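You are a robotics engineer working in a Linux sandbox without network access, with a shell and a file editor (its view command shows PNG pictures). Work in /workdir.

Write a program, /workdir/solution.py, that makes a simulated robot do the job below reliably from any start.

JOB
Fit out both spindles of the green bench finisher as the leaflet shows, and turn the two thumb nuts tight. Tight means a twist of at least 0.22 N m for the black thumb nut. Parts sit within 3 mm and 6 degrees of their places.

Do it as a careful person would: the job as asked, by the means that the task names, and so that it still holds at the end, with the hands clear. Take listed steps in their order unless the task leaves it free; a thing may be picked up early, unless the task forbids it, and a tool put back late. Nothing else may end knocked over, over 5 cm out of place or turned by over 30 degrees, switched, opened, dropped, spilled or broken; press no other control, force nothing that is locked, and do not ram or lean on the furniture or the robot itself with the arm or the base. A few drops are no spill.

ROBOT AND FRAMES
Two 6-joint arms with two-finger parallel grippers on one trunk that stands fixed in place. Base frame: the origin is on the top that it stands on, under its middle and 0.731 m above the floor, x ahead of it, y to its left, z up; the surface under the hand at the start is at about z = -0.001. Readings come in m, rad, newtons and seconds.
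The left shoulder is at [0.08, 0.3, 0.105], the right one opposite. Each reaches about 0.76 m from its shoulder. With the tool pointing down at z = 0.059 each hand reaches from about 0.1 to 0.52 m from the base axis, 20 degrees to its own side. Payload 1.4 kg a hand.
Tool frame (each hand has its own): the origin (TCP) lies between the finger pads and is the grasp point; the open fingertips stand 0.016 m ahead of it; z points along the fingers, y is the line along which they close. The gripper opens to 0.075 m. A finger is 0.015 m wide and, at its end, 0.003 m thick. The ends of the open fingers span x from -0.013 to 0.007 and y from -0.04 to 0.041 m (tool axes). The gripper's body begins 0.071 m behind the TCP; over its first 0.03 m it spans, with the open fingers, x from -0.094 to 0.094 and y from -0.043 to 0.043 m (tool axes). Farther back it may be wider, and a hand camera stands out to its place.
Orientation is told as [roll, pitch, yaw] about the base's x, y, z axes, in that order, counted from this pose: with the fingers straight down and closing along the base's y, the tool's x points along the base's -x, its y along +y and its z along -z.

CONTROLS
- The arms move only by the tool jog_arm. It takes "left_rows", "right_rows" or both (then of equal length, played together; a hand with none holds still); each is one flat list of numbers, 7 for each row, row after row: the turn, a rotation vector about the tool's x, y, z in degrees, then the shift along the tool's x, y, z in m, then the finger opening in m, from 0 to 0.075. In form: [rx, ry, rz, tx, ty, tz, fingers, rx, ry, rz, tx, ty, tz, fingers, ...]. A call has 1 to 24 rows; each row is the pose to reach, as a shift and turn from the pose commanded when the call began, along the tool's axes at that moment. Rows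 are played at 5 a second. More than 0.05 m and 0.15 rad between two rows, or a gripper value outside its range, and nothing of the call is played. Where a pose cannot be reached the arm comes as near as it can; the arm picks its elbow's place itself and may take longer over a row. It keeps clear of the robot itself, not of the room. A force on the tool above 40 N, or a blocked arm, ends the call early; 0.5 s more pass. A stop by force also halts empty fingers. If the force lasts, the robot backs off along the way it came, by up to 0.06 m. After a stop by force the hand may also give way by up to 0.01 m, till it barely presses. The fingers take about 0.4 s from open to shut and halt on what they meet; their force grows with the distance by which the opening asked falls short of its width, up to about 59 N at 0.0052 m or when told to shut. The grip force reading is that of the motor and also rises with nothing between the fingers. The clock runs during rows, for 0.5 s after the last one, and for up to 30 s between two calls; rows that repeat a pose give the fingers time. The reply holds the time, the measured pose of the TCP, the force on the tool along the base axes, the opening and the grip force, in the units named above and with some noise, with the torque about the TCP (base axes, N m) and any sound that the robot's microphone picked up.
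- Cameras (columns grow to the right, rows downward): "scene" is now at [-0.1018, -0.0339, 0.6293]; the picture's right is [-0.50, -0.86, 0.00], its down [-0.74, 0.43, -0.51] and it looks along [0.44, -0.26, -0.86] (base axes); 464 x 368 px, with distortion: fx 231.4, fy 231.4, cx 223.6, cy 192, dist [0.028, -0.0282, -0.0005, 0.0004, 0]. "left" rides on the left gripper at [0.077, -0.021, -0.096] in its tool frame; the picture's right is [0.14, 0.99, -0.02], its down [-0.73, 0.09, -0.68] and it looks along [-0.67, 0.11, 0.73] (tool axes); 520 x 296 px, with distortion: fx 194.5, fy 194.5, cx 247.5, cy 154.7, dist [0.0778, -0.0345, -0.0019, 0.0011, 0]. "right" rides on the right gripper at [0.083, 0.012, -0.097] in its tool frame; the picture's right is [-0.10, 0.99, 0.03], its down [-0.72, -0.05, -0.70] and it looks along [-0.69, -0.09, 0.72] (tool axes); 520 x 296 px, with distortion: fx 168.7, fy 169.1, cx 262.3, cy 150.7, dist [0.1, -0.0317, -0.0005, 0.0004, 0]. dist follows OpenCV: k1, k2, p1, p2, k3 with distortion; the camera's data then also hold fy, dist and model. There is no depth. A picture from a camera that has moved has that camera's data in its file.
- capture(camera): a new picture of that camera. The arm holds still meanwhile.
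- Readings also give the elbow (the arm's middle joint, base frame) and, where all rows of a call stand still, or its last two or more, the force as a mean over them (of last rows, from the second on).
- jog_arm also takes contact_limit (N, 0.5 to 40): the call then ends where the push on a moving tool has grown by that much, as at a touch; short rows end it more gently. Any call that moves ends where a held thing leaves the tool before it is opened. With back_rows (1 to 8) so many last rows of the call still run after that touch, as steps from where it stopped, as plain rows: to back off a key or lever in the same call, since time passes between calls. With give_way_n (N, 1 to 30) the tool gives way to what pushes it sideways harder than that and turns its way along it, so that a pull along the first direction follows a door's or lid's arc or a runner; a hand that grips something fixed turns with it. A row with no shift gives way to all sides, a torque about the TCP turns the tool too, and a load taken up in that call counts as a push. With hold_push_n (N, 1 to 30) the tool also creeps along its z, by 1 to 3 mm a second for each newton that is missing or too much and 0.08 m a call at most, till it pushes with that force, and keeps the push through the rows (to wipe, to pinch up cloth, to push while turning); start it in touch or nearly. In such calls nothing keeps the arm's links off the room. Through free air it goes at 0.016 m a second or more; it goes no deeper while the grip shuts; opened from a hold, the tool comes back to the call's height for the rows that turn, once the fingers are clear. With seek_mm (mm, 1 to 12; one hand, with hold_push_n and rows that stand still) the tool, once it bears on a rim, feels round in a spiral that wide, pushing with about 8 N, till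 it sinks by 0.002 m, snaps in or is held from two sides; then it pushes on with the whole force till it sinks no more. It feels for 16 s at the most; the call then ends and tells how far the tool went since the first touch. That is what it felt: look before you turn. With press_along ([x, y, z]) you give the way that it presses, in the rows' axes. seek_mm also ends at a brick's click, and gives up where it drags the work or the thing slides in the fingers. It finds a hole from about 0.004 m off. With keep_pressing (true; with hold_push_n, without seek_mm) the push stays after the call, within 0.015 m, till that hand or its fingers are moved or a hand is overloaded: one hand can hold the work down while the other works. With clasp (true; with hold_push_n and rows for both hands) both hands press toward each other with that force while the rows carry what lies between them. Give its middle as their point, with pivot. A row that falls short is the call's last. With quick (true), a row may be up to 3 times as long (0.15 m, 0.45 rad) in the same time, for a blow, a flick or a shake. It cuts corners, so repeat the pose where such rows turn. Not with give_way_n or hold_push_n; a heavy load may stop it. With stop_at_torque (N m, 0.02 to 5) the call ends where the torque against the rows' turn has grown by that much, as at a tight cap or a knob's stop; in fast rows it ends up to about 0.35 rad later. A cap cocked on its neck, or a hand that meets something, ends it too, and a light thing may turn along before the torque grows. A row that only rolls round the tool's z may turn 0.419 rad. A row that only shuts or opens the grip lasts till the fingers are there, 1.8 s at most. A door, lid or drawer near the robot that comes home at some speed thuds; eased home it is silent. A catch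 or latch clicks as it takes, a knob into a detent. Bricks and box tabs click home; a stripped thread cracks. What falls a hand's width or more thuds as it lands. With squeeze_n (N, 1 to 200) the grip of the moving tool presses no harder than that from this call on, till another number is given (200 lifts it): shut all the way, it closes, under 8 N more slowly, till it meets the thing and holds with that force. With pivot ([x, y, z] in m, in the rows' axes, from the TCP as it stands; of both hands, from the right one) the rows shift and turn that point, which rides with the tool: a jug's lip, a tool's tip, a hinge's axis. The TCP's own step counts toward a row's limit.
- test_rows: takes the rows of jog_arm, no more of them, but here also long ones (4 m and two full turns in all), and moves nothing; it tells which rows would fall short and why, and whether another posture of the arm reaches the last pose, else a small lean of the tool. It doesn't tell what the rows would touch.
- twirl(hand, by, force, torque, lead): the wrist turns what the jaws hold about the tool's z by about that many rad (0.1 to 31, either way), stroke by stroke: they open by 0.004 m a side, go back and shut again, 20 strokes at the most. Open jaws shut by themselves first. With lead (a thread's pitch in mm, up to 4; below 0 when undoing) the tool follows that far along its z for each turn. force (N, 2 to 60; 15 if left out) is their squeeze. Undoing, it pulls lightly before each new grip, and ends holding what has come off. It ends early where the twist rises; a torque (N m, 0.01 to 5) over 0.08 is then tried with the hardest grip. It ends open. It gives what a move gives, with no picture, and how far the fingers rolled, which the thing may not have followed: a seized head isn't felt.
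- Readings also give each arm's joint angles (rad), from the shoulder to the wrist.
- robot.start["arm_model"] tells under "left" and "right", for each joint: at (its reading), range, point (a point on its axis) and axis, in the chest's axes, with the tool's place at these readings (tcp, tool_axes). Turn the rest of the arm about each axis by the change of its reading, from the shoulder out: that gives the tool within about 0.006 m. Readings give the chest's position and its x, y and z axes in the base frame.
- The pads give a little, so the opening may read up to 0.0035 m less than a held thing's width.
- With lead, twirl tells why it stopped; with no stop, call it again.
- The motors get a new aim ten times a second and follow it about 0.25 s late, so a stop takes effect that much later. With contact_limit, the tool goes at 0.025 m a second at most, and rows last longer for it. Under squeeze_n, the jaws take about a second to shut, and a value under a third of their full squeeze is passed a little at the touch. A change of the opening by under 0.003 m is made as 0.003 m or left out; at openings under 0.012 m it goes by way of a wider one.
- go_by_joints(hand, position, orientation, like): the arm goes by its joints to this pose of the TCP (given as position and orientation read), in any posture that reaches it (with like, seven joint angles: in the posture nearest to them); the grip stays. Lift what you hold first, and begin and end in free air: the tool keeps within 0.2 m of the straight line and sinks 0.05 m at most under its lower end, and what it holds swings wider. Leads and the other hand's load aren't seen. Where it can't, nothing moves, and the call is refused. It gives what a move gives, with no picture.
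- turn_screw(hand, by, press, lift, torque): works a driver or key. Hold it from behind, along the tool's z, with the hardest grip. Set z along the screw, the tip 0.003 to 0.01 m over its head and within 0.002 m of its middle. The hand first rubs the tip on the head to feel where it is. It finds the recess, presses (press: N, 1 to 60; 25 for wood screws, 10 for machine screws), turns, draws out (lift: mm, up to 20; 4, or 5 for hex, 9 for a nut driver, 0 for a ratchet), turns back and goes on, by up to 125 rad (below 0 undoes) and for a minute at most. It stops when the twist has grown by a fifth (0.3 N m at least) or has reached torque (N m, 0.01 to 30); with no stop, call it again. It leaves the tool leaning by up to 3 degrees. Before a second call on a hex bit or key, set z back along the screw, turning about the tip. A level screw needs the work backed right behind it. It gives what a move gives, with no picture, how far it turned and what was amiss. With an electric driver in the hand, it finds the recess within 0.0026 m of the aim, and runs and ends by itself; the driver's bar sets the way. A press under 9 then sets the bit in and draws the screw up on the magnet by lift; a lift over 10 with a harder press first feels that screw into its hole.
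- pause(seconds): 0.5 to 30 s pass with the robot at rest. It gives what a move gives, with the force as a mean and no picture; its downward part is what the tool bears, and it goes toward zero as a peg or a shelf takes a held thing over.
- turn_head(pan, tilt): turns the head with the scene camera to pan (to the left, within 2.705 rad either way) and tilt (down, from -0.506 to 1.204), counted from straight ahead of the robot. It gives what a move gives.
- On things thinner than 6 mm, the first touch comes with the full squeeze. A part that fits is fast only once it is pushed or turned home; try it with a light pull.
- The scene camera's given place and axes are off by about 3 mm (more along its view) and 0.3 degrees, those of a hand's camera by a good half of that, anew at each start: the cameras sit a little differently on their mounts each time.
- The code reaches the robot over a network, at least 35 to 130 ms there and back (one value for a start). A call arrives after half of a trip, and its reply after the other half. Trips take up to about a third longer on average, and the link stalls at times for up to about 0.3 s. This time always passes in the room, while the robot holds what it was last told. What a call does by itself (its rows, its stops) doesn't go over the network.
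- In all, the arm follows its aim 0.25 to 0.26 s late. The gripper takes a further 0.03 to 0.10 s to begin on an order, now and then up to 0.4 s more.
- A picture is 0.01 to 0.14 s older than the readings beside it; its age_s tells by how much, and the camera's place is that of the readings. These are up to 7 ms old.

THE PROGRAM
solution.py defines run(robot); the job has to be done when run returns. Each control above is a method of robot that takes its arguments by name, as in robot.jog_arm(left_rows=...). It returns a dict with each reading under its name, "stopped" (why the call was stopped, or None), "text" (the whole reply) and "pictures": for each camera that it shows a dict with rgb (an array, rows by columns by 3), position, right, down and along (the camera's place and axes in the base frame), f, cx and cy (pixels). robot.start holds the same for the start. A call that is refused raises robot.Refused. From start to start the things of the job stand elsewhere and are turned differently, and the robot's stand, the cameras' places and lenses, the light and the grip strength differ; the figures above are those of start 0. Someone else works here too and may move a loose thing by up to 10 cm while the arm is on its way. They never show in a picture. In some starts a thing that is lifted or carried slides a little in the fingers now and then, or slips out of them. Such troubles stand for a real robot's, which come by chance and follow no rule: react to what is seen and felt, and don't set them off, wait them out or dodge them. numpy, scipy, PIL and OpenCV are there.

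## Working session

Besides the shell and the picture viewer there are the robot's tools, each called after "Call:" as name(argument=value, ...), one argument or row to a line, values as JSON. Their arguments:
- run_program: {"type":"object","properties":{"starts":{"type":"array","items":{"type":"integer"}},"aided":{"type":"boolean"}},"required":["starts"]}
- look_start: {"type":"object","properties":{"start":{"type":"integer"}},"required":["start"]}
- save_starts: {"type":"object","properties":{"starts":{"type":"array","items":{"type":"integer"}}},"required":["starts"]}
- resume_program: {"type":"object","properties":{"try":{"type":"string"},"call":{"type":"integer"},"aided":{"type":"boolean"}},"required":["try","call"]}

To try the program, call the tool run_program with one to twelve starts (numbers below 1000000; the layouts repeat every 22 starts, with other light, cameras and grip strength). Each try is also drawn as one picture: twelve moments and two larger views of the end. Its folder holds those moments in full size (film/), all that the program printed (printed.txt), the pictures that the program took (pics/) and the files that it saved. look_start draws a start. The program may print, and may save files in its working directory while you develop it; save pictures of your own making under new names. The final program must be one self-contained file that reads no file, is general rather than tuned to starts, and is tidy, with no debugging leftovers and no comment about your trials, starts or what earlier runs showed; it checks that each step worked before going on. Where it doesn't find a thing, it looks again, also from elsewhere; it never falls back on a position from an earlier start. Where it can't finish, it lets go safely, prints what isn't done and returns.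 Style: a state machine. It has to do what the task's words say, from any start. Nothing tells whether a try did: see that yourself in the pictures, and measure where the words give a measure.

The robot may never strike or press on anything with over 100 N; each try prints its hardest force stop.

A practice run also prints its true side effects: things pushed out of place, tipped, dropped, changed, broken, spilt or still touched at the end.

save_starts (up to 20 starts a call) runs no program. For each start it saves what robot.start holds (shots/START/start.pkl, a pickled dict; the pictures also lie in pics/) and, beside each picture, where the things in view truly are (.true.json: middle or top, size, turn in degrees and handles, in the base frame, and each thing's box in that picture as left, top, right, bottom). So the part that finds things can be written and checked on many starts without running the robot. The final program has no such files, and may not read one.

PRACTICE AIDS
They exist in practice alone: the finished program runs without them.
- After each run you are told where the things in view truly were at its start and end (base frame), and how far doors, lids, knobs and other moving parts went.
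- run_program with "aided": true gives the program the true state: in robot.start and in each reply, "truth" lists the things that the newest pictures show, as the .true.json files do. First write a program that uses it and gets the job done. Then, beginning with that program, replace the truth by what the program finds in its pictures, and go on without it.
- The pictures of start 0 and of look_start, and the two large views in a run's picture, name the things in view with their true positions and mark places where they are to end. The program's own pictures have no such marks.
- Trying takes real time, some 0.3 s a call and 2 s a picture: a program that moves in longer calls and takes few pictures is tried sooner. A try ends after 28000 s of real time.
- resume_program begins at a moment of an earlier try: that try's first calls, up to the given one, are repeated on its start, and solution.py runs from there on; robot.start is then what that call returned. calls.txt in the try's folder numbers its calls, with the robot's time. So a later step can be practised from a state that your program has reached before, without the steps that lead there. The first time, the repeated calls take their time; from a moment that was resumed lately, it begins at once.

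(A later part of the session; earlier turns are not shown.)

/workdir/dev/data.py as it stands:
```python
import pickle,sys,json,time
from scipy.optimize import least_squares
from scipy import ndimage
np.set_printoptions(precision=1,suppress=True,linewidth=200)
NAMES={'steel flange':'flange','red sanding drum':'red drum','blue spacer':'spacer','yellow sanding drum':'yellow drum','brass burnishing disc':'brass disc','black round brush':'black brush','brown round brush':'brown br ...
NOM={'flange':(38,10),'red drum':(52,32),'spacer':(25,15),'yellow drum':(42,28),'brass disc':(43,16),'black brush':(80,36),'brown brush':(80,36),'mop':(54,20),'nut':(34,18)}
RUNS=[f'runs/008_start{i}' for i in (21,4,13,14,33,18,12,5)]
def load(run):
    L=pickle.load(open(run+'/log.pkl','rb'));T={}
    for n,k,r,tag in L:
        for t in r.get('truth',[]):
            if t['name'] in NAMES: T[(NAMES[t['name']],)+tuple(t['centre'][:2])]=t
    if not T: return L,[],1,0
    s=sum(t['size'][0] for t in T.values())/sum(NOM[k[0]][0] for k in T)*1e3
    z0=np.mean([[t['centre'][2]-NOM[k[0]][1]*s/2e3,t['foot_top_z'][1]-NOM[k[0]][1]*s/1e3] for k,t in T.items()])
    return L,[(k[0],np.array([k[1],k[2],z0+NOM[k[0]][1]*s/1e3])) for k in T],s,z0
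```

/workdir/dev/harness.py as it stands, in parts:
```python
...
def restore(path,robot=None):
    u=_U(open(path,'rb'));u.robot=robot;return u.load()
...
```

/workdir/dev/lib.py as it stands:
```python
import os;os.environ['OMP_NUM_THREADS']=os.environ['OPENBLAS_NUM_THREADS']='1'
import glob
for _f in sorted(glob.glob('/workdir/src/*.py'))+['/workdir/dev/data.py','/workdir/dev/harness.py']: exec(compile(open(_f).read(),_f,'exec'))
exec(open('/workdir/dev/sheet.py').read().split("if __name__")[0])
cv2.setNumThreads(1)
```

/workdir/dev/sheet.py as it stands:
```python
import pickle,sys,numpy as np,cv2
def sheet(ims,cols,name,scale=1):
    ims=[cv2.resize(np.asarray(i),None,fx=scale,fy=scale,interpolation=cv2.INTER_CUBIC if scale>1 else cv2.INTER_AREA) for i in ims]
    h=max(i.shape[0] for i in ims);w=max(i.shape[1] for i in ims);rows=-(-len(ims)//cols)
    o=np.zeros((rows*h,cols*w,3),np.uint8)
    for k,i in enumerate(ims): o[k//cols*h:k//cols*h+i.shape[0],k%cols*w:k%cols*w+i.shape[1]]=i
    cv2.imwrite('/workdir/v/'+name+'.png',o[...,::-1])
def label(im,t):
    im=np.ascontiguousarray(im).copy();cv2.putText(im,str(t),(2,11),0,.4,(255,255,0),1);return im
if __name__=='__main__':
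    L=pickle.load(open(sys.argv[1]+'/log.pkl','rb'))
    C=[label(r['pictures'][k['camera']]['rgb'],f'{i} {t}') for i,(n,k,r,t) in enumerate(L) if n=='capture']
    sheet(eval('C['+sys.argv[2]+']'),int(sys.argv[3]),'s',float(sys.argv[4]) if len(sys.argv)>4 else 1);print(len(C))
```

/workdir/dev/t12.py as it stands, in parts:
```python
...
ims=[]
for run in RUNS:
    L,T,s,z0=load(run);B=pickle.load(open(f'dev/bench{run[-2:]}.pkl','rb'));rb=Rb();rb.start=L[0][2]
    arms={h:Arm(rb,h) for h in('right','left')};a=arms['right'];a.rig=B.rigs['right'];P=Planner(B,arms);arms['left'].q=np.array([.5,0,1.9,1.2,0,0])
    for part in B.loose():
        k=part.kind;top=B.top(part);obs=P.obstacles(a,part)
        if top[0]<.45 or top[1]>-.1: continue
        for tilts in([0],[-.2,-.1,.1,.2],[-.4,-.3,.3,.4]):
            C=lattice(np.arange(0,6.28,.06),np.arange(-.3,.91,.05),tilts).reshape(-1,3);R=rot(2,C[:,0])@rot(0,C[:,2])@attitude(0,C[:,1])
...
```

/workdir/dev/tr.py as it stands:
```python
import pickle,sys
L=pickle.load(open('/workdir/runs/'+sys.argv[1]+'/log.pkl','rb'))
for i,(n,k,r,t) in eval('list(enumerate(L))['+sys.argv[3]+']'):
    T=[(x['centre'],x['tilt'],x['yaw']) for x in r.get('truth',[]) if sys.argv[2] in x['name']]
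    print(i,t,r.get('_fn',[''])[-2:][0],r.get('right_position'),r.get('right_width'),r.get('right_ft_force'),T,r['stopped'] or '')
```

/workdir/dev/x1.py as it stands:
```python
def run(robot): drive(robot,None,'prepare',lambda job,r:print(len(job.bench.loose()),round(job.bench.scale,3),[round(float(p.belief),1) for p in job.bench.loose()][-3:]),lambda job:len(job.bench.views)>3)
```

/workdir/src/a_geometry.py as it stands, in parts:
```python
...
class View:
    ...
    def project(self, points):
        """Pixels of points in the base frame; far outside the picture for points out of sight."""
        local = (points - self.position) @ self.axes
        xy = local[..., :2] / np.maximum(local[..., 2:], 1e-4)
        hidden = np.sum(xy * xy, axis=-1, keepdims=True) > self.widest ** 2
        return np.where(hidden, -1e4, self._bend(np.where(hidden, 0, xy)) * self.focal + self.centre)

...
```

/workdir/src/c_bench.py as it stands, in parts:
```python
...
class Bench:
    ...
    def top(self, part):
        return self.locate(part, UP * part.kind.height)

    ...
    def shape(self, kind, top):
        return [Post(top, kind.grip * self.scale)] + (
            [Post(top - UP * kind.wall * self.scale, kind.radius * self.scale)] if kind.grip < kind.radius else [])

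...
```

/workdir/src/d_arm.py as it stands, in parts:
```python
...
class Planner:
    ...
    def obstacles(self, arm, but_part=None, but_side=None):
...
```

Call:
run_program(
  starts=[3,4,9,10,17,18,21,14,15,12],
  aided=true,
)

```text
start 3: the program ran to its end; ended at 82 s after 35 calls; force stops 0; side effects: none; picture: runs/020_start3/film.png
truly, at the start (base frame, m): steel flange middle [0.542, -0.074, -0.002], turned 123.0 degrees; red sanding drum middle [0.296, -0.157, 0.01], turned -130.0 degrees; blue spacer middle [0.174, -0.243, 0.001], turned -34.0 degrees; yellow sanding drum middle [0.32, -0.27, 0.008], turned 36.0 degrees; blue spacer middle [0.403, 0.002, 0.001], turned -178.0 degrees; brass burnishing disc middle [0.381, -0.091, 0.001], turned -158.0 degrees; steel flange middle [0.486, -0.187, -0.002], turned 46.0 degrees; steel flange middle [0.251, -0.211, -0.002], turned -163.0 degrees; black round brush middle [0.292, -0.435, 0.012], turned 50.0 degrees; white felt mop middle [0.279, -0.605, 0.004], turned -50.0 degrees; blue spacer middle [0.518, -0.5, 0.001], turned -63.0 degrees; brown round brush middle [0.379, -0.596, 0.012], turned -104.0 degrees; steel flange middle [0.511, -0.613, -0.002], turned -77.0 degrees; black thumb nut middle [0.181, -0.095, 0.003], turned 74.0 degrees; black thumb nut middle [0.142, -0.428, 0.003], turned -58.0 degrees; pink heel cup middle [0.432, 0.249, 0.018], turned 5.0 degrees
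truly, at the end (base frame, m): steel flange middle [0.542, -0.074, -0.002], turned 123.0 degrees; red sanding drum middle [0.296, -0.157, 0.01], turned -130.0 degrees; blue spacer middle [0.174, -0.243, 0.001], turned -34.0 degrees; yellow sanding drum middle [0.32, -0.27, 0.008], turned 36.0 degrees; blue spacer middle [0.403, 0.002, 0.001], turned -178.0 degrees; brass burnishing disc middle [0.381, -0.091, 0.001], turned -158.0 degrees; steel flange middle [0.486, -0.187, -0.002], turned 46.0 degrees; steel flange middle [0.251, -0.211, -0.002], turned -163.0 degrees; black round brush middle [0.292, -0.435, 0.012], turned 50.0 degrees; white felt mop middle [0.279, -0.605, 0.004], turned -50.0 degrees; blue spacer middle [0.518, -0.5, 0.001], turned -63.0 degrees; brown round brush middle [0.379, -0.596, 0.012], turned -104.0 degrees; steel flange middle [0.511, -0.613, -0.002], turned -77.0 degrees; black thumb nut middle [0.181, -0.095, 0.003], turned 74.0 degrees; black thumb nut middle [0.142, -0.428, 0.003], turned -58.0 degrees; right black outsole middle [0.24, 0.24, 0.01], turned 19.0 degrees
@ 35 15 1.056 [3.6, 2.8, 1.9]

start 4: the program ran to its end; ended at 79 s after 35 calls; force stops 0; side effects: none; picture: runs/020_start4/film.png
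truly, at the start (base frame, m): steel flange middle [0.181, -0.233, 0.002], turned -155.0 degrees; red sanding drum middle [0.384, -0.101, 0.013], turned 71.0 degrees; blue spacer middle [0.593, -0.027, 0.005], turned -51.0 degrees; yellow sanding drum middle [0.392, -0.011, 0.011], turned 73.0 degrees; blue spacer middle [0.294, -0.061, 0.005], turned -165.0 degrees; brass burnishing disc middle [0.523, -0.032, 0.005], turned -166.0 degrees; steel flange middle [0.474, -0.106, 0.002], turned -78.0 degrees; black round brush middle [0.438, -0.53, 0.014], turned 60.0 degrees; white felt mop middle [0.136, -0.56, 0.007], turned 48.0 degrees; brown round brush middle [0.226, -0.344, 0.014], turned -71.0 degrees; black thumb nut middle [0.273, -0.166, 0.006], turned 96.0 degrees; pink heel cup middle [0.48, 0.296, 0.024], turned 1.0 degrees; pink buckle strap middle [0.487, 0.209, 0.03], turned 1.0 degrees; right black outsole middle [0.285, 0.305, 0.015], turned -5.0 degrees; right cork midsole middle [0.327, 0.199, 0.004], turned 1.0 degrees; pink flower strap middle [0.488, 0.114, 0.024], turned 1.0 degrees
truly, at the end (base frame, m): steel flange middle [0.181, -0.233, 0.002], turned -155.0 degrees; red sanding drum middle [0.384, -0.101, 0.013], turned 71.0 degrees; blue spacer middle [0.593, -0.027, 0.005], turned -51.0 degrees; yellow sanding drum middle [0.392, -0.011, 0.011], turned 73.0 degrees; blue spacer middle [0.294, -0.061, 0.005], turned -165.0 degrees; brass burnishing disc middle [0.523, -0.032, 0.005], turned -166.0 degrees; steel flange middle [0.474, -0.106, 0.002], turned -78.0 degrees; steel flange middle [0.284, -0.595, 0.002], turned 86.0 degrees; black round brush middle [0.438, -0.53, 0.014], turned 60.0 degrees; white felt mop middle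 [0.136, -0.56, 0.007], turned 48.0 degrees; blue spacer middle [0.63, -0.576, 0.005], turned 180.0 degrees; brown round brush middle [0.226, -0.344, 0.014], turned -71.0 degrees; steel flange middle [0.22, -0.459, 0.002], turned -115.0 degrees; black thumb nut middle [0.273, -0.166, 0.006], turned 96.0 degrees; black thumb nut middle [0.389, -0.61, 0.006], turned -160.0 degrees; right black outsole middle [0.285, 0.305, 0.015], turned -5.0 degrees
@ 35 15 0.944 [3.7, 3.5, 2.4]

start 9: the program ran to its end; ended at 79 s after 35 calls; force stops 0; side effects: none; picture: runs/020_start9/film.png
truly, at the start (base frame, m): steel flange middle [0.189, -0.186, 0.003], turned -1.0 degrees; red sanding drum middle [0.243, -0.114, 0.013], turned -77.0 degrees; blue spacer middle [0.493, -0.282, 0.005], turned -164.0 degrees; yellow sanding drum middle [0.164, -0.049, 0.011], turned -152.0 degrees; blue spacer middle [0.486, -0.478, 0.005], turned 72.0 degrees; brass burnishing disc middle [0.48, -0.13, 0.006], turned -95.0 degrees; steel flange middle [0.204, -0.456, 0.003], turned -111.0 degrees; steel flange middle [0.254, -0.18, 0.003], turned -151.0 degrees; black round brush middle [0.304, -0.536, 0.015], turned -70.0 degrees; white felt mop middle [0.613, -0.611, 0.008], turned 81.0 degrees; blue spacer middle [0.113, -0.458, 0.005], turned -124.0 degrees; brown round brush middle [0.278, -0.324, 0.015], turned -46.0 degrees; steel flange middle [0.562, -0.042, 0.003], turned -143.0 degrees; black thumb nut middle [0.424, -0.15, 0.007], turned -101.0 degrees; black thumb nut middle [0.461, -0.027, 0.007], turned 109.0 degrees; pink heel cup middle [0.472, 0.266, 0.024], turned 1.0 degrees
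truly, at the end (base frame, m): steel flange middle [0.189, -0.186, 0.003], turned -1.0 degrees; red sanding drum middle [0.243, -0.114, 0.013], turned -77.0 degrees; blue spacer middle [0.493, -0.282, 0.005], turned -164.0 degrees; yellow sanding drum middle [0.164, -0.049, 0.011], turned -152.0 degrees; blue spacer middle [0.486, -0.478, 0.005], turned 72.0 degrees; brass burnishing disc middle [0.48, -0.13, 0.006], turned -95.0 degrees; steel flange middle [0.204, -0.456, 0.003], turned -111.0 degrees; steel flange middle [0.254, -0.18, 0.003], turned -151.0 degrees; black round brush middle [0.304, -0.536, 0.015], turned -70.0 degrees; white felt mop middle [0.613, -0.611, 0.008], turned 81.0 degrees; blue spacer middle [0.113, -0.458, 0.005], turned -124.0 degrees; brown round brush middle [0.278, -0.324, 0.015], turned -46.0 degrees; steel flange middle [0.562, -0.042, 0.003], turned -143.0 degrees; black thumb nut middle [0.424, -0.15, 0.007], turned -101.0 degrees; black thumb nut middle [0.461, -0.027, 0.007], turned 109.0 degrees; right black outsole middle [0.275, 0.278, 0.017], turned -18.0 degrees
@ 35 15 0.93 [4.5, 4.0, 4.0]

start 10: the program ran to its end; ended at 80 s after 35 calls; force stops 0; side effects: none; picture: runs/020_start10/film.png
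truly, at the start (base frame, m): steel flange middle [0.504, -0.36, -0.001], turned 178.0 degrees; red sanding drum middle [0.451, 0.004, 0.01], turned 140.0 degrees; blue spacer middle [0.212, -0.513, 0.002], turned -62.0 degrees; yellow sanding drum middle [0.484, -0.471, 0.008], turned 152.0 degrees; blue spacer middle [0.068, -0.155, 0.002], turned 113.0 degrees; brass burnishing disc middle [0.147, -0.359, 0.002], turned -21.0 degrees; steel flange middle [0.294, -0.187, -0.001], turned 31.0 degrees; steel flange middle [0.255, -0.142, -0.001], turned -15.0 degrees; black round brush middle [0.295, -0.367, 0.012], turned 106.0 degrees; white felt mop middle [0.305, -0.26, 0.004], turned 73.0 degrees; blue spacer middle [0.247, 0.028, 0.002], turned -132.0 degrees; brown round brush middle [0.362, -0.491, 0.012], turned -52.0 degrees; black thumb nut middle [0.634, -0.549, 0.003], turned 108.0 degrees; black thumb nut middle [0.432, -0.11, 0.003], turned 45.0 degrees; pink heel cup middle [0.432, 0.323, 0.019], turned 5.0 degrees; pink buckle strap middle [0.444, 0.243, 0.024], turned 5.0 degrees
truly, at the end (base frame, m): steel flange middle [0.504, -0.36, -0.001], turned 178.0 degrees; red sanding drum middle [0.451, 0.004, 0.01], turned 140.0 degrees; blue spacer middle [0.212, -0.513, 0.002], turned -62.0 degrees; yellow sanding drum middle [0.484, -0.471, 0.008], turned 152.0 degrees; blue spacer middle [0.068, -0.155, 0.002], turned 113.0 degrees; brass burnishing disc middle [0.147, -0.359, 0.002], turned -21.0 degrees; steel flange middle [0.294, -0.187, -0.001], turned 31.0 degrees; steel flange middle [0.255, -0.142, -0.001], turned -15.0 degrees; black round brush middle [0.295, -0.367, 0.012], turned 106.0 degrees; white felt mop middle [0.305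, -0.26, 0.004], turned 73.0 degrees; blue spacer middle [0.247, 0.028, 0.002], turned -132.0 degrees; brown round brush middle [0.362, -0.491, 0.012], turned -52.0 degrees; black thumb nut middle [0.634, -0.549, 0.003], turned 108.0 degrees; black thumb nut middle [0.432, -0.11, 0.003], turned 45.0 degrees; right black outsole middle [0.283, 0.332, 0.013], turned 23.0 degrees; pink heel cup middle [0.432, 0.323, 0.019], turned 5.0 degrees
@ 35 15 0.973 [4.0, 3.2, 1.4]

start 17: the program ran to its end; ended at 81 s after 35 calls; force stops 0; side effects: none; picture: runs/020_start17/film.png
truly, at the start (base frame, m): steel flange middle [0.139, -0.509, -0.002], turned 178.0 degrees; red sanding drum middle [0.274, -0.092, 0.009], turned 62.0 degrees; blue spacer middle [0.591, -0.053, 0.0], turned 148.0 degrees; yellow sanding drum middle [0.173, -0.087, 0.007], turned 180.0 degrees; blue spacer middle [0.467, -0.231, 0.0], turned 158.0 degrees; brass burnishing disc middle [0.184, -0.247, 0.001], turned -145.0 degrees; steel flange middle [0.423, -0.074, -0.002], turned -172.0 degrees; black round brush middle [0.281, -0.269, 0.011], turned -164.0 degrees; white felt mop middle [0.155, -0.625, 0.003], turned -76.0 degrees; blue spacer middle [0.176, -0.359, 0.0], turned -103.0 degrees; brown round brush middle [0.313, -0.562, 0.011], turned -129.0 degrees; steel flange middle [0.453, -0.621, -0.002], turned -28.0 degrees; black thumb nut middle [0.387, -0.147, 0.002], turned 30.0 degrees; black thumb nut middle [0.562, -0.632, 0.002], turned 60.0 degrees; pink heel cup middle [0.414, 0.249, 0.018], turned 5.0 degrees; pink buckle strap middle [0.427, 0.166, 0.024], turned 5.0 degrees
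truly, at the end (base frame, m): steel flange middle [0.139, -0.509, -0.002], turned 178.0 degrees; red sanding drum middle [0.274, -0.092, 0.009], turned 62.0 degrees; blue spacer middle [0.591, -0.053, 0.0], turned 148.0 degrees; yellow sanding drum middle [0.173, -0.087, 0.007], turned 180.0 degrees; blue spacer middle [0.467, -0.231, 0.0], turned 158.0 degrees; brass burnishing disc middle [0.184, -0.247, 0.001], turned -145.0 degrees; steel flange middle [0.423, -0.074, -0.002], turned -172.0 degrees; steel flange middle [0.465, -0.348, -0.002], turned -152.0 degrees; black round brush middle [0.281, -0.269, 0.011], turned -164.0 degrees; white felt mop middle [0.155, -0.625, 0.003], turned -76.0 degrees; blue spacer middle [0.176, -0.359, 0.0], turned -103.0 degrees; brown round brush middle [0.313, -0.562, 0.011], turned -129.0 degrees; steel flange middle [0.453, -0.621, -0.002], turned -28.0 degrees; black thumb nut middle [0.387, -0.147, 0.002], turned 30.0 degrees; black thumb nut middle [0.562, -0.632, 0.002], turned 60.0 degrees; right black outsole middle [0.251, 0.253, 0.011], turned -1.0 degrees
@ 35 15 1.008 [4.2, 3.1, 2.8]

start 18: the program ran to its end; ended at 82 s after 35 calls; force stops 0; side effects: none; picture: runs/020_start18/film.png
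truly, at the start (base frame, m): steel flange middle [0.477, -0.141, -0.003], turned 118.0 degrees; red sanding drum middle [0.273, -0.266, 0.008], turned 166.0 degrees; blue spacer middle [0.228, -0.199, -0.001], turned -173.0 degrees; yellow sanding drum middle [0.524, -0.056, 0.006], turned 64.0 degrees; blue spacer middle [0.561, -0.69, -0.001], turned 25.0 degrees; brass burnishing disc middle [0.174, -0.355, 0.0], turned 92.0 degrees; steel flange middle [0.313, -0.133, -0.003], turned -88.0 degrees; steel flange middle [0.468, -0.299, -0.003], turned -76.0 degrees; black round brush middle [0.339, -0.585, 0.01], turned -76.0 degrees; white felt mop middle [0.155, -0.604, 0.002], turned -12.0 degrees; blue spacer middle [0.141, -0.053, -0.001], turned 116.0 degrees; brown round brush middle [0.228, -0.468, 0.01], turned -16.0 degrees; steel flange middle [0.443, -0.638, -0.003], turned 20.0 degrees; black thumb nut middle [0.142, -0.236, 0.001], turned 61.0 degrees; black thumb nut middle [0.104, -0.469, 0.001], turned -44.0 degrees; right black outsole middle [0.353, 0.247, 0.01], turned -9.0 degrees
truly, at the end (base frame, m): steel flange middle [0.477, -0.141, -0.003], turned 118.0 degrees; red sanding drum middle [0.273, -0.266, 0.008], turned 166.0 degrees; blue spacer middle [0.228, -0.199, -0.001], turned -173.0 degrees; yellow sanding drum middle [0.524, -0.056, 0.006], turned 64.0 degrees; blue spacer middle [0.561, -0.69, -0.001], turned 25.0 degrees; brass burnishing disc middle [0.174, -0.355, 0.0], turned 92.0 degrees; steel flange middle [0.313, -0.133, -0.003], turned -88.0 degrees; steel flange middle [0.468, -0.299, -0.003], turned -76.0 degrees; black round brush middle [0.339, -0.585, 0.01], turned -76.0 degrees; white felt mop middle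 [0.155, -0.604, 0.002], turned -12.0 degrees; blue spacer middle [0.141, -0.053, -0.001], turned 116.0 degrees; brown round brush middle [0.228, -0.468, 0.01], turned -16.0 degrees; steel flange middle [0.443, -0.638, -0.003], turned 20.0 degrees; black thumb nut middle [0.142, -0.236, 0.001], turned 61.0 degrees; black thumb nut middle [0.104, -0.469, 0.001], turned -44.0 degrees; right black outsole middle [0.353, 0.247, 0.01], turned -9.0 degrees
@ 35 15 0.994 [2.5, 2.4, 2.2]

start 21: the program ran to its end; ended at 77 s after 35 calls; force stops 0; side effects: none; picture: runs/020_start21/film.png
truly, at the start (base frame, m): steel flange middle [0.525, -0.029, 0.003], turned 66.0 degrees; red sanding drum middle [0.167, -0.32, 0.015], turned 171.0 degrees; blue spacer middle [0.294, -0.195, 0.006], turned 127.0 degrees; yellow sanding drum middle [0.221, -0.209, 0.013], turned 91.0 degrees; brass burnishing disc middle [0.298, -0.261, 0.007], turned -142.0 degrees; steel flange middle [0.323, -0.093, 0.003], turned 106.0 degrees; steel flange middle [0.233, -0.372, 0.003], turned 102.0 degrees; black round brush middle [0.308, -0.432, 0.017], turned 10.0 degrees; white felt mop middle [0.328, -0.524, 0.009], turned -94.0 degrees; blue spacer middle [0.138, -0.548, 0.006], turned 145.0 degrees; brown round brush middle [0.436, -0.555, 0.017], turned -125.0 degrees; steel flange middle [0.299, -0.609, 0.003], turned -88.0 degrees; black thumb nut middle [0.47, -0.069, 0.008], turned -154.0 degrees; black thumb nut middle [0.61, -0.578, 0.008], turned 98.0 degrees; pink heel cup middle [0.458, 0.283, 0.022], turned 5.0 degrees; pink buckle strap middle [0.47, 0.205, 0.027], turned 5.0 degrees
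truly, at the end (base frame, m): steel flange middle [0.525, -0.029, 0.003], turned 66.0 degrees; red sanding drum middle [0.167, -0.32, 0.015], turned 171.0 degrees; blue spacer middle [0.294, -0.195, 0.006], turned 127.0 degrees; yellow sanding drum middle [0.221, -0.209, 0.013], turned 91.0 degrees; brass burnishing disc middle [0.298, -0.261, 0.007], turned -142.0 degrees; steel flange middle [0.323, -0.093, 0.003], turned 106.0 degrees; steel flange middle [0.233, -0.372, 0.003], turned 102.0 degrees; black round brush middle [0.308, -0.432, 0.017], turned 10.0 degrees; white felt mop middle [0.328, -0.524, 0.009], turned -94.0 degrees; blue spacer middle [0.138, -0.548, 0.006], turned 145.0 degrees; brown round brush middle [0.436, -0.555, 0.017], turned -125.0 degrees; steel flange middle [0.299, -0.609, 0.003], turned -88.0 degrees; black thumb nut middle [0.47, -0.069, 0.008], turned -154.0 degrees; black thumb nut middle [0.61, -0.578, 0.008], turned 98.0 degrees; right black outsole middle [0.241, 0.301, 0.016], turned 10.0 degrees; pink heel cup middle [0.458, 0.283, 0.022], turned 5.0 degrees
@ 35 15 1.075 [3.2, 2.9, 2.2]

start 14: the program ran to its end; ended at 79 s after 35 calls; force stops 0; side effects: none; picture: runs/020_start14/film.png
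truly, at the start (base frame, m): steel flange middle [0.21, -0.23, -0.001], turned -122.0 degrees; red sanding drum middle [0.532, 0.022, 0.011], turned -143.0 degrees; blue spacer middle [0.396, -0.568, 0.002], turned -67.0 degrees; yellow sanding drum middle [0.151, -0.029, 0.009], turned 25.0 degrees; blue spacer middle [0.135, -0.235, 0.002], turned -111.0 degrees; brass burnishing disc middle [0.04, -0.439, 0.002], turned -38.0 degrees; steel flange middle [0.385, -0.076, -0.001], turned 61.0 degrees; steel flange middle [0.29, -0.47, -0.001], turned 18.0 degrees; black round brush middle [0.205, -0.418, 0.013], turned 157.0 degrees; white felt mop middle [0.278, -0.231, 0.005], turned 134.0 degrees; blue spacer middle [0.209, -0.098, 0.002], turned -129.0 degrees; brown round brush middle [0.387, -0.453, 0.013], turned -150.0 degrees; steel flange middle [0.31, -0.556, -0.001], turned -1.0 degrees; black thumb nut middle [0.33, -0.005, 0.004], turned 37.0 degrees; black thumb nut middle [0.582, -0.519, 0.004], turned 99.0 degrees; pink buckle strap middle [0.437, 0.248, 0.023], turned 2.0 degrees
truly, at the end (base frame, m): steel flange middle [0.21, -0.23, -0.001], turned -122.0 degrees; red sanding drum middle [0.532, 0.022, 0.011], turned -143.0 degrees; blue spacer middle [0.396, -0.568, 0.002], turned -67.0 degrees; yellow sanding drum middle [0.151, -0.029, 0.009], turned 25.0 degrees; blue spacer middle [0.135, -0.235, 0.002], turned -111.0 degrees; brass burnishing disc middle [0.04, -0.439, 0.002], turned -38.0 degrees; steel flange middle [0.385, -0.076, -0.001], turned 61.0 degrees; steel flange middle [0.29, -0.47, -0.001], turned 18.0 degrees; black round brush middle [0.205, -0.418, 0.013], turned 157.0 degrees; white felt mop middle [0.278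, -0.231, 0.005], turned 134.0 degrees; blue spacer middle [0.209, -0.098, 0.002], turned -129.0 degrees; brown round brush middle [0.387, -0.453, 0.013], turned -150.0 degrees; steel flange middle [0.31, -0.556, -0.001], turned -1.0 degrees; black thumb nut middle [0.33, -0.005, 0.004], turned 37.0 degrees; black thumb nut middle [0.582, -0.519, 0.004], turned 99.0 degrees; right black outsole middle [0.295, 0.347, 0.012], turned 2.0 degrees
@ 35 15 1.034 [3.9, 3.9, 1.9]

start 15: the program ran to its end; ended at 19 s after 8 calls; force stops 1, the hardest at 40 N; side effects: none; picture: runs/020_start15/film.png
truly, at the start (base frame, m): steel flange middle [0.469, -0.33, 0.001], turned 170.0 degrees; red sanding drum middle [0.116, -0.03, 0.012], turned 170.0 degrees; blue spacer middle [0.228, -0.132, 0.003], turned 46.0 degrees; yellow sanding drum middle [0.609, 0.191, 0.01], turned 111.0 degrees; brass burnishing disc middle [0.499, -0.273, 0.004], turned 58.0 degrees; steel flange middle [0.349, 0.015, 0.001], turned 118.0 degrees; steel flange middle [0.303, -0.113, 0.001], turned -115.0 degrees; black round brush middle [0.34, -0.371, 0.014], turned -110.0 degrees; white felt mop middle [0.269, 0.088, 0.006], turned 72.0 degrees; blue spacer middle [0.199, -0.027, 0.003], turned 5.0 degrees; brown round brush middle [0.281, -0.241, 0.014], turned -108.0 degrees; steel flange middle [0.445, 0.058, 0.001], turned -97.0 degrees; black thumb nut middle [0.144, -0.233, 0.005], turned -114.0 degrees; black thumb nut middle [0.501, -0.165, 0.005], turned -157.0 degrees; right cream footbed middle [0.344, 0.265, 0.001], turned -2.0 degrees; pink flower strap middle [0.504, 0.274, 0.021], turned -2.0 degrees
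truly, at the end (base frame, m): steel flange middle [0.469, -0.33, 0.001], turned 170.0 degrees; red sanding drum middle [0.116, -0.03, 0.012], turned 170.0 degrees; blue spacer middle [0.228, -0.132, 0.003], turned 46.0 degrees; yellow sanding drum middle [0.609, 0.191, 0.01], turned 111.0 degrees; blue spacer middle [0.193, -0.409, 0.003], turned 8.0 degrees; brass burnishing disc middle [0.499, -0.273, 0.004], turned 58.0 degrees; steel flange middle [0.349, 0.015, 0.001], turned 118.0 degrees; steel flange middle [0.303, -0.113, 0.001], turned -115.0 degrees; black round brush middle [0.34, -0.371, 0.014], turned -110.0 degrees; white felt mop middle [0.269, 0.088, 0.006], turned 72.0 degrees; blue spacer middle [0.199, -0.027, 0.003], turned 5.0 degrees; brown round brush middle [0.281, -0.241, 0.014], turned -108.0 degrees; steel flange middle [0.445, 0.058, 0.001], turned -97.0 degrees; black thumb nut middle [0.144, -0.233, 0.005], turned -114.0 degrees; black thumb nut middle [0.501, -0.165, 0.005], turned -157.0 degrees; right cork midsole middle [0.336, 0.363, 0.003], turned -2.0 degrees
TROUBLE 6 prepare the right arm was stopped: stopped in row 20 (right hand): the force on the tool passed its limit at 40 N (the readings are from after the stop); the commanded pose is now the measured one
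@ 7 Traceback (most recent call last):
  File "solution.py", line 1454, in drive
    try: state=state()
               ~~~~~^^
  File "solution.py", line 1153, in search
    hidden = np.min([box.distance(lines) for box in (bench.body(), bench.leaflet, bench.rack)], axis=(0, 1)) < 0.008
                                                     ~~~~~~~~~~^^
  File "solution.py", line 538, in body
    return Box(self.locate(self.finisher, UP * BODY / 2), rot(2, self.finisher.pose[2]), BODY * self.scale / 2)
               ~~~~~~~~~~~^^^^^^^^^^^^^^^^^^^^^^^^^^^^^^
  File "solution.py", line 520, in locate
    return np.array([*mark.pose[:2], self.table]) + self.scale * local @ rot(2, mark.pose[2]).T
                      ^^^^^^^^^
AttributeError: 'NoneType' object has no attribute 'pose'
@ 8

start 12: the program ran to its end; ended at 21 s after 10 calls; force stops 1, the hardest at 40 N; side effects: none; picture: runs/020_start12/film.png
truly, at the start (base frame, m): steel flange middle [0.557, 0.162, -0.002], turned 156.0 degrees; red sanding drum middle [0.196, -0.332, 0.01], turned -97.0 degrees; blue spacer middle [0.451, -0.198, 0.001], turned 143.0 degrees; yellow sanding drum middle [0.217, -0.063, 0.008], turned 85.0 degrees; blue spacer middle [0.231, 0.069, 0.001], turned -157.0 degrees; brass burnishing disc middle [0.431, 0.165, 0.002], turned -34.0 degrees; steel flange middle [0.587, 0.086, -0.002], turned 129.0 degrees; steel flange middle [0.414, -0.341, -0.002], turned -101.0 degrees; black round brush middle [0.491, -0.482, 0.012], turned 169.0 degrees; white felt mop middle [0.393, 0.012, 0.004], turned -161.0 degrees; blue spacer middle [0.265, -0.337, 0.001], turned 58.0 degrees; brown round brush middle [0.254, -0.194, 0.012], turned -133.0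 degrees; steel flange middle [0.096, -0.137, -0.002], turned -78.0 degrees; black thumb nut middle [0.297, 0.174, 0.003], turned -57.0 degrees; black thumb nut middle [0.28, -0.448, 0.003], turned -1.0 degrees; pink buckle strap middle [0.499, 0.325, 0.025], turned -6.0 degrees
truly, at the end (base frame, m): steel flange middle [0.557, 0.162, -0.002], turned 156.0 degrees; red sanding drum middle [0.196, -0.332, 0.01], turned -97.0 degrees; yellow sanding drum middle [0.217, -0.063, 0.008], turned 85.0 degrees; blue spacer middle [0.231, 0.069, 0.001], turned -157.0 degrees; brass burnishing disc middle [0.431, 0.165, 0.002], turned -34.0 degrees; steel flange middle [0.587, 0.086, -0.002], turned 129.0 degrees; steel flange middle [0.414, -0.341, -0.002], turned -101.0 degrees; black round brush middle [0.491, -0.482, 0.012], turned 169.0 degrees; white felt mop middle [0.393, 0.012, 0.004], turned -161.0 degrees; blue spacer middle [0.265, -0.337, 0.001], turned 58.0 degrees; brown round brush middle [0.254, -0.194, 0.012], turned -133.0 degrees; steel flange middle [0.096, -0.137, -0.002], turned -78.0 degrees; black thumb nut middle [0.297, 0.174, 0.003], turned -57.0 degrees; black thumb nut middle [0.28, -0.448, 0.003], turned -1.0 degrees; right cork midsole middle [0.339, 0.334, 0.0], turned -6.0 degrees; right black outsole middle [0.349, 0.431, 0.011], turned -6.0 degrees
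TROUBLE 8 prepare the right arm was stopped: stopped in row 11 (right hand): the force on the tool passed its limit at 40 N (the readings are from after the stop); the commanded pose is now the measured one
@ 9 Traceback (most recent call last):
  File "solution.py", line 1454, in drive
    try: state=state()
               ~~~~~^^
  File "solution.py", line 1153, in search
    hidden = np.min([box.distance(lines) for box in (bench.body(), bench.leaflet, bench.rack)], axis=(0, 1)) < 0.008
                                                     ~~~~~~~~~~^^
  File "solution.py", line 538, in body
    return Box(self.locate(self.finisher, UP * BODY / 2), rot(2, self.finisher.pose[2]), BODY * self.scale / 2)
               ~~~~~~~~~~~^^^^^^^^^^^^^^^^^^^^^^^^^^^^^^
  File "solution.py", line 520, in locate
    return np.array([*mark.pose[:2], self.table]) + self.scale * local @ rot(2, mark.pose[2]).T
                      ^^^^^^^^^
AttributeError: 'NoneType' object has no attribute 'pose'
@ 10
```

```bash
cd /workdir && python dev/tr.py 020_start15 zzz 3:8; python dev/tr.py 020_start12 zzz 4:10; ls runs/020_start15/film; python - <<'E'
exec(open('dev/lib.py').read())
for s in (3,4,9,10,17,18,21,14):
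    B=restore(f'runs/020_start{s}/job35.pkl').bench;print(s,B.finisher.pose*1e3,(B.rack.middle-B.rack.axes[:,0]*.5)*1e3)
ims=[cv2.imread(glob.glob(f'shots/{s}/pics/*scene.png')[0]) for s in (15,12,8)]
ims+=[cv2.resize(cv2.imread(sorted(glob.glob(f'runs/020_start{s}/film/*'))[k]),ims[0].shape[1::-1]) for s,k in ((15,-1),(15,-2),(12,-1))]
cv2.imwrite('v/s.png',np.vstack([np.hstack(ims[:3]),np.hstack(ims[3:])]))
E
```

```text
3 prepare follow [0.3988, -0.2919, 0.1228] 0.0751 [0.4, 0.9, -0.3] [] 
4 prepare follow [0.4017, -0.2918, 0.2516] 0.0751 [0.2, -0.1, -2.7] [] 
5 prepare follow [0.2486, -0.2981, 0.2614] 0.0751 [1.6, 0.4, 3.0] [] 
6 prepare follow [0.1814, -0.4286, 0.2728] 0.0747 [4.6, 3.4, 0.4] [] stopped in row 20 (right hand): the force on the tool passed its limit at 40 N (the readings are from after the stop); the commanded pose is now the measured one
7 recover recover [0.1828, -0.4275, 0.2732] 0.0747 [1.6, 1.2, -1.2] [] 
4 prepare follow [0.4029, -0.2994, 0.256] 0.075 [-0.9, 0.4, -3.1] [] 
5 prepare follow [0.248, -0.3, 0.2622] 0.075 [1.5, -0.3, 4.6] [] 
6 prepare follow [0.1283, -0.4558, 0.2658] 0.0735 [16.5, 4.8, 6.0] [] 
7 prepare prepare None None None [] 
8 prepare follow [0.1462, -0.4669, 0.1683] 0.0747 [2.8, 1.8, 0.6] [] stopped in row 11 (right hand): the force on the tool passed its limit at 40 N (the readings are from after the stop); the commanded pose is now the measured one
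9 recover recover [0.1464, -0.4667, 0.1684] 0.0719 [0.7, -0.1, 0.7] [] 
00_0s.png
01_0s.png
02_7s.png
03_7s.png
04_7s.png
05_13s.png
06_13s.png
07_18s.png
08_18s.png
09_18s.png
10_19s.png
11_19s.png
3 [ 403.8 -345.3   85.8] [ 382.3 -708.5   -5.7]
4 [ 417.4 -303.8   15.1] [ 370.4 -664.6   -3.1]
9 [ 405.9 -331.4   10. ] [ 357.1 -693.9   -4. ]
10 [ 405.3 -270.4   85.4] [ 383.7 -633.6   -6.4]
17 [ 384.3 -351.4   76.2] [ 359.3 -714.4   -6.4]
18 [ 371.8 -378.1  -80.5] [ 290.5 -732.7   -7.3]
21 [ 430.  -310.4   80. ] [ 406.4 -673.5   -2.6]
14 [ 376.5 -264.5   44.1] [ 334.6 -629.9   -3.6]
```

View /workdir/v/s.png

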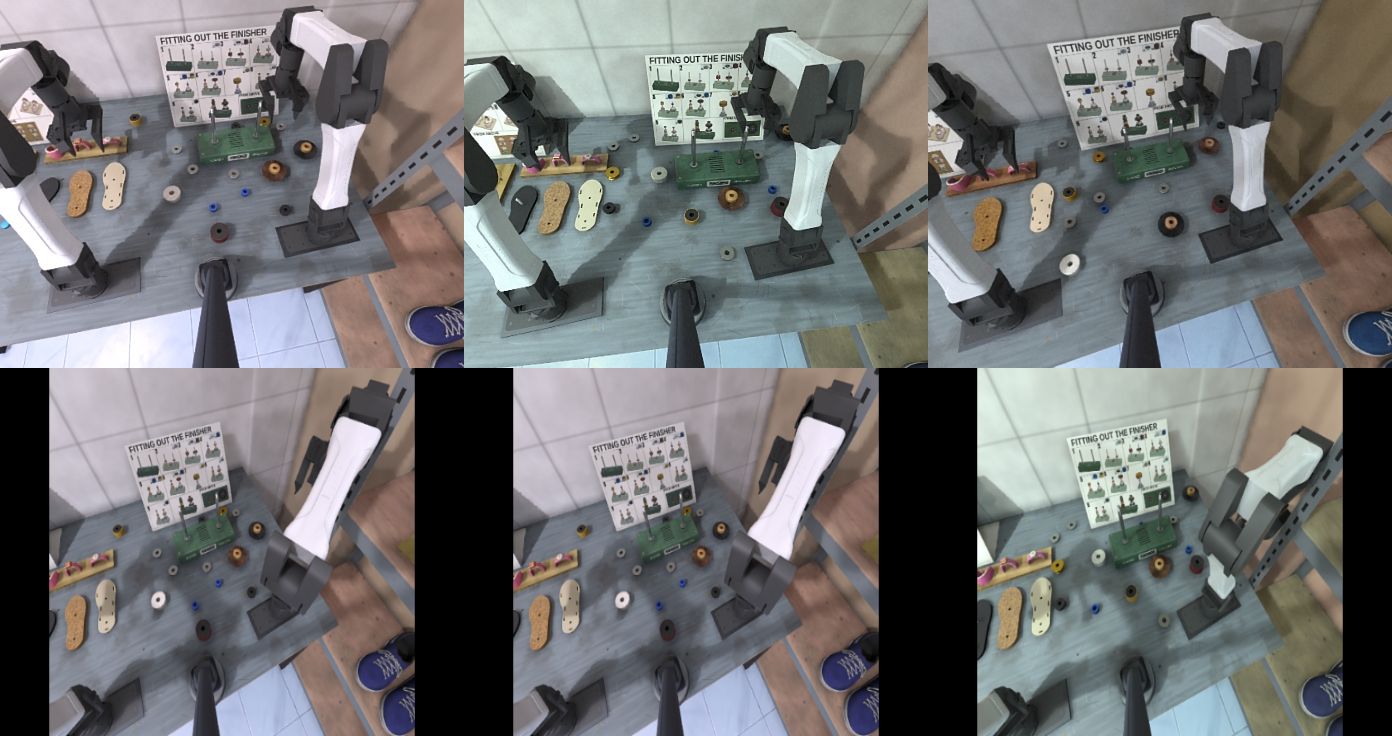

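```bash
cd /workdir && python - <<'E'
s=open('dev/t12.py').read()
a=s.index('for run in RUNS');b=s.index('    for part in B.loose')
s=s[:a]+'''for run in ('_3','_4','_9','10','17','18','21','14'):
    job=restore(f'runs/020_start{run.strip("_")}/job35.pkl');B,P,a=job.bench,job.planner,job.arm;s=B.scale
'''+s[b:]
s=s.replace("if top[0]<.45 or top[1]>-.1: continue","if top[0]<.55 or top[1]>-.1: continue").replace(",[-.4,-.3,.3,.4]",",[-.4,-.3,.3,.4]").replace("obs=P.obstacles(a,part)","obs=P.obstacles(a,part)[:15]")
open('dev/t12.py','w').write(s)
E
python dev/t12.py
```

```text
_4 spacer [ 632.6 -578.3] -3 [ 0. 85.  0.] table 0 [(1, 'Box', -3), (0, 'Box', 8)]
_4 spacer [ 632.6 -578.3] -3 [612.  80.  10.] table -1 [(1, 'Box', -2), (0, 'Box', 7)]
_4 spacer [ 632.6 -578.3] -2 [588.  80.  30.] table -4 [(2, 'Box', -2), (1, 'Box', -1)]
_9 mop [ 612.8 -616.7] 9 [624.  80.   0.] table 1 [(2, 'Box', 9), (0, 'Box', 9)]
_9 mop [ 612.8 -616.7] 3 [624.  70. -10.] table -2 [(1, 'Box', 3), (0, 'Box', 6)]
_9 mop [ 612.8 -616.7] -0 [540.  85.  30.] table -8 [(0, 'Box', 0), (1, 'Box', 0)]
10 thumb nut [ 631.8 -547. ] 8 [ 0. 80.  0.] table 1 [(2, 'Box', 8), (0, 'Box', 9)]
10 thumb nut [ 631.8 -547. ] 6 [  6.  65. -10.] table -1 [(1, 'Box', 7), (0, 'Box', 7)]
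10 thumb nut [ 631.8 -547. ] -0 [ 48.  85. -30.] table -6 [(1, 'Box', 0), (2, 'Box', 1)]
17 thumb nut [ 558. -635.] 6 [570.  80.   0.] table 1 [(2, 'Box', 6), (1, 'Box', 6)]
17 thumb nut [ 558. -635.] 7 [  0.  60. -10.] table -1 [(0, 'Box', 7), (1, 'Box', 7)]
17 thumb nut [ 558. -635.] 3 [480.  45.  30.] table -5 [(0, 'Box', 3), (1, 'Box', 3)]
18 spacer [ 554.6 -691. ] 3 [612.  90.   0.] table -3 [(1, 'Box', 3), (0, 'Box', 5)]
18 spacer [ 554.6 -691. ] -0 [600.  90.  10.] table -1 [(2, 'Box', 0), (1, 'Box', 1)]
18 spacer [ 554.6 -691. ] -3 [540.  90.  30.] table -5 [(1, 'Box', -3), (2, 'Box', -2)]
21 thumb nut [ 610.1 -578.1] 4 [ 6. 85.  0.] table -1 [(2, 'Box', 4), (1, 'Box', 4)]
21 thumb nut [ 610.1 -578.1] 6 [618.  85.  10.] table -1 [(1, 'Box', 6), (2, 'Box', 6)]
21 thumb nut [ 610.1 -578.1] 1 [ 48.  85. -30.] table -7 [(1, 'Box', 1), (0, 'Box', 1)]
14 thumb nut [ 582.3 -517.1] -3 [582.  45.   0.] table 2 [(1, 'Box', -3), (0, 'Box', 10)]
14 thumb nut [ 582.3 -517.1] -0 [522.  35.  20.] table -3 [(1, 'Box', 0), (0, 'Box', 5)]
14 thumb nut [ 582.3 -517.1] 2 [510.  25.  30.] table -5 [(1, 'Box', 2), (0, 'Box', 3)]
```

View /workdir/v/s.png

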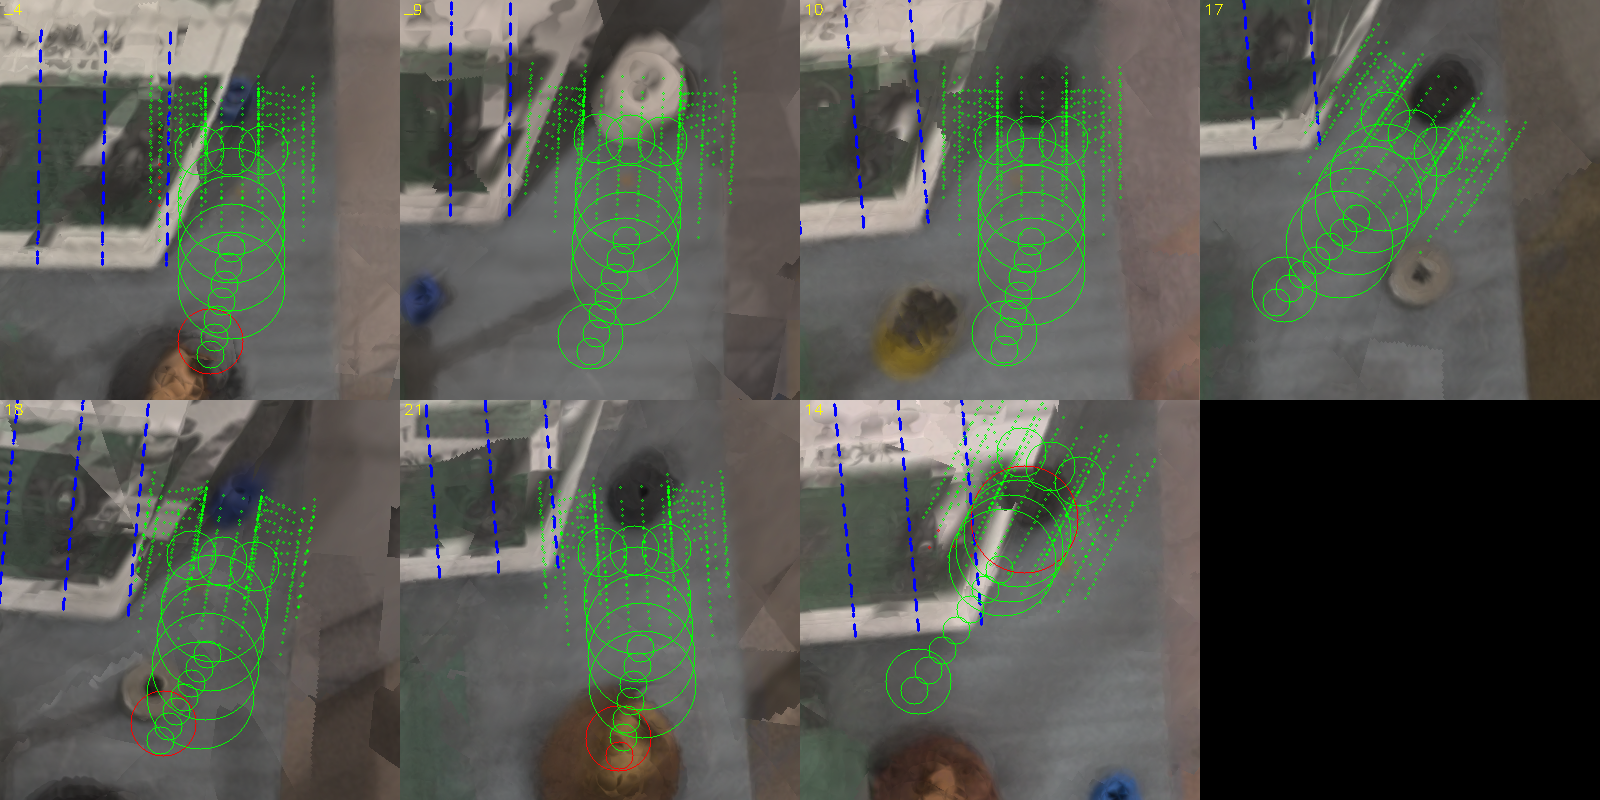

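```bash
cd /workdir && python - <<'E'
exec(open('dev/lib.py').read())
ims=[]
for st in (14,4):
  job=restore(f'runs/020_start{st}/job35.pkl');B=job.bench;e=B.rack.middle-B.rack.axes[:,0]*.515;ax=B.rack.axes
  for v in [B.views[1],B.views[8]]:
    im=cv2.resize(v.rgb,None,fx=2,fy=2,interpolation=cv2.INTER_CUBIC)
    def line(a,b,c):
        for u in v.project(np.linspace(a,b,25)):
            if u[0]>-5e3: cv2.circle(im,tuple(((u+.5)*2).astype(int).tolist()),1,c,-1)
    L=B.leaflet
    for s in(-1,1): line(L.middle+L.axes@(L.half*[-1,s,-1]),L.middle+L.axes@(L.half*[-1,s,1]),(255,0,0))
    line(e-ax[:,1]*.4,e+ax[:,1]*.4,(0,255,0))
    ims.append(im[:560,130:900])
cv2.imwrite('v/s.png',np.vstack([np.hstack(ims[:2]),np.hstack(ims[2:])])[...,::-1])
E
```

```text
(no output)
```

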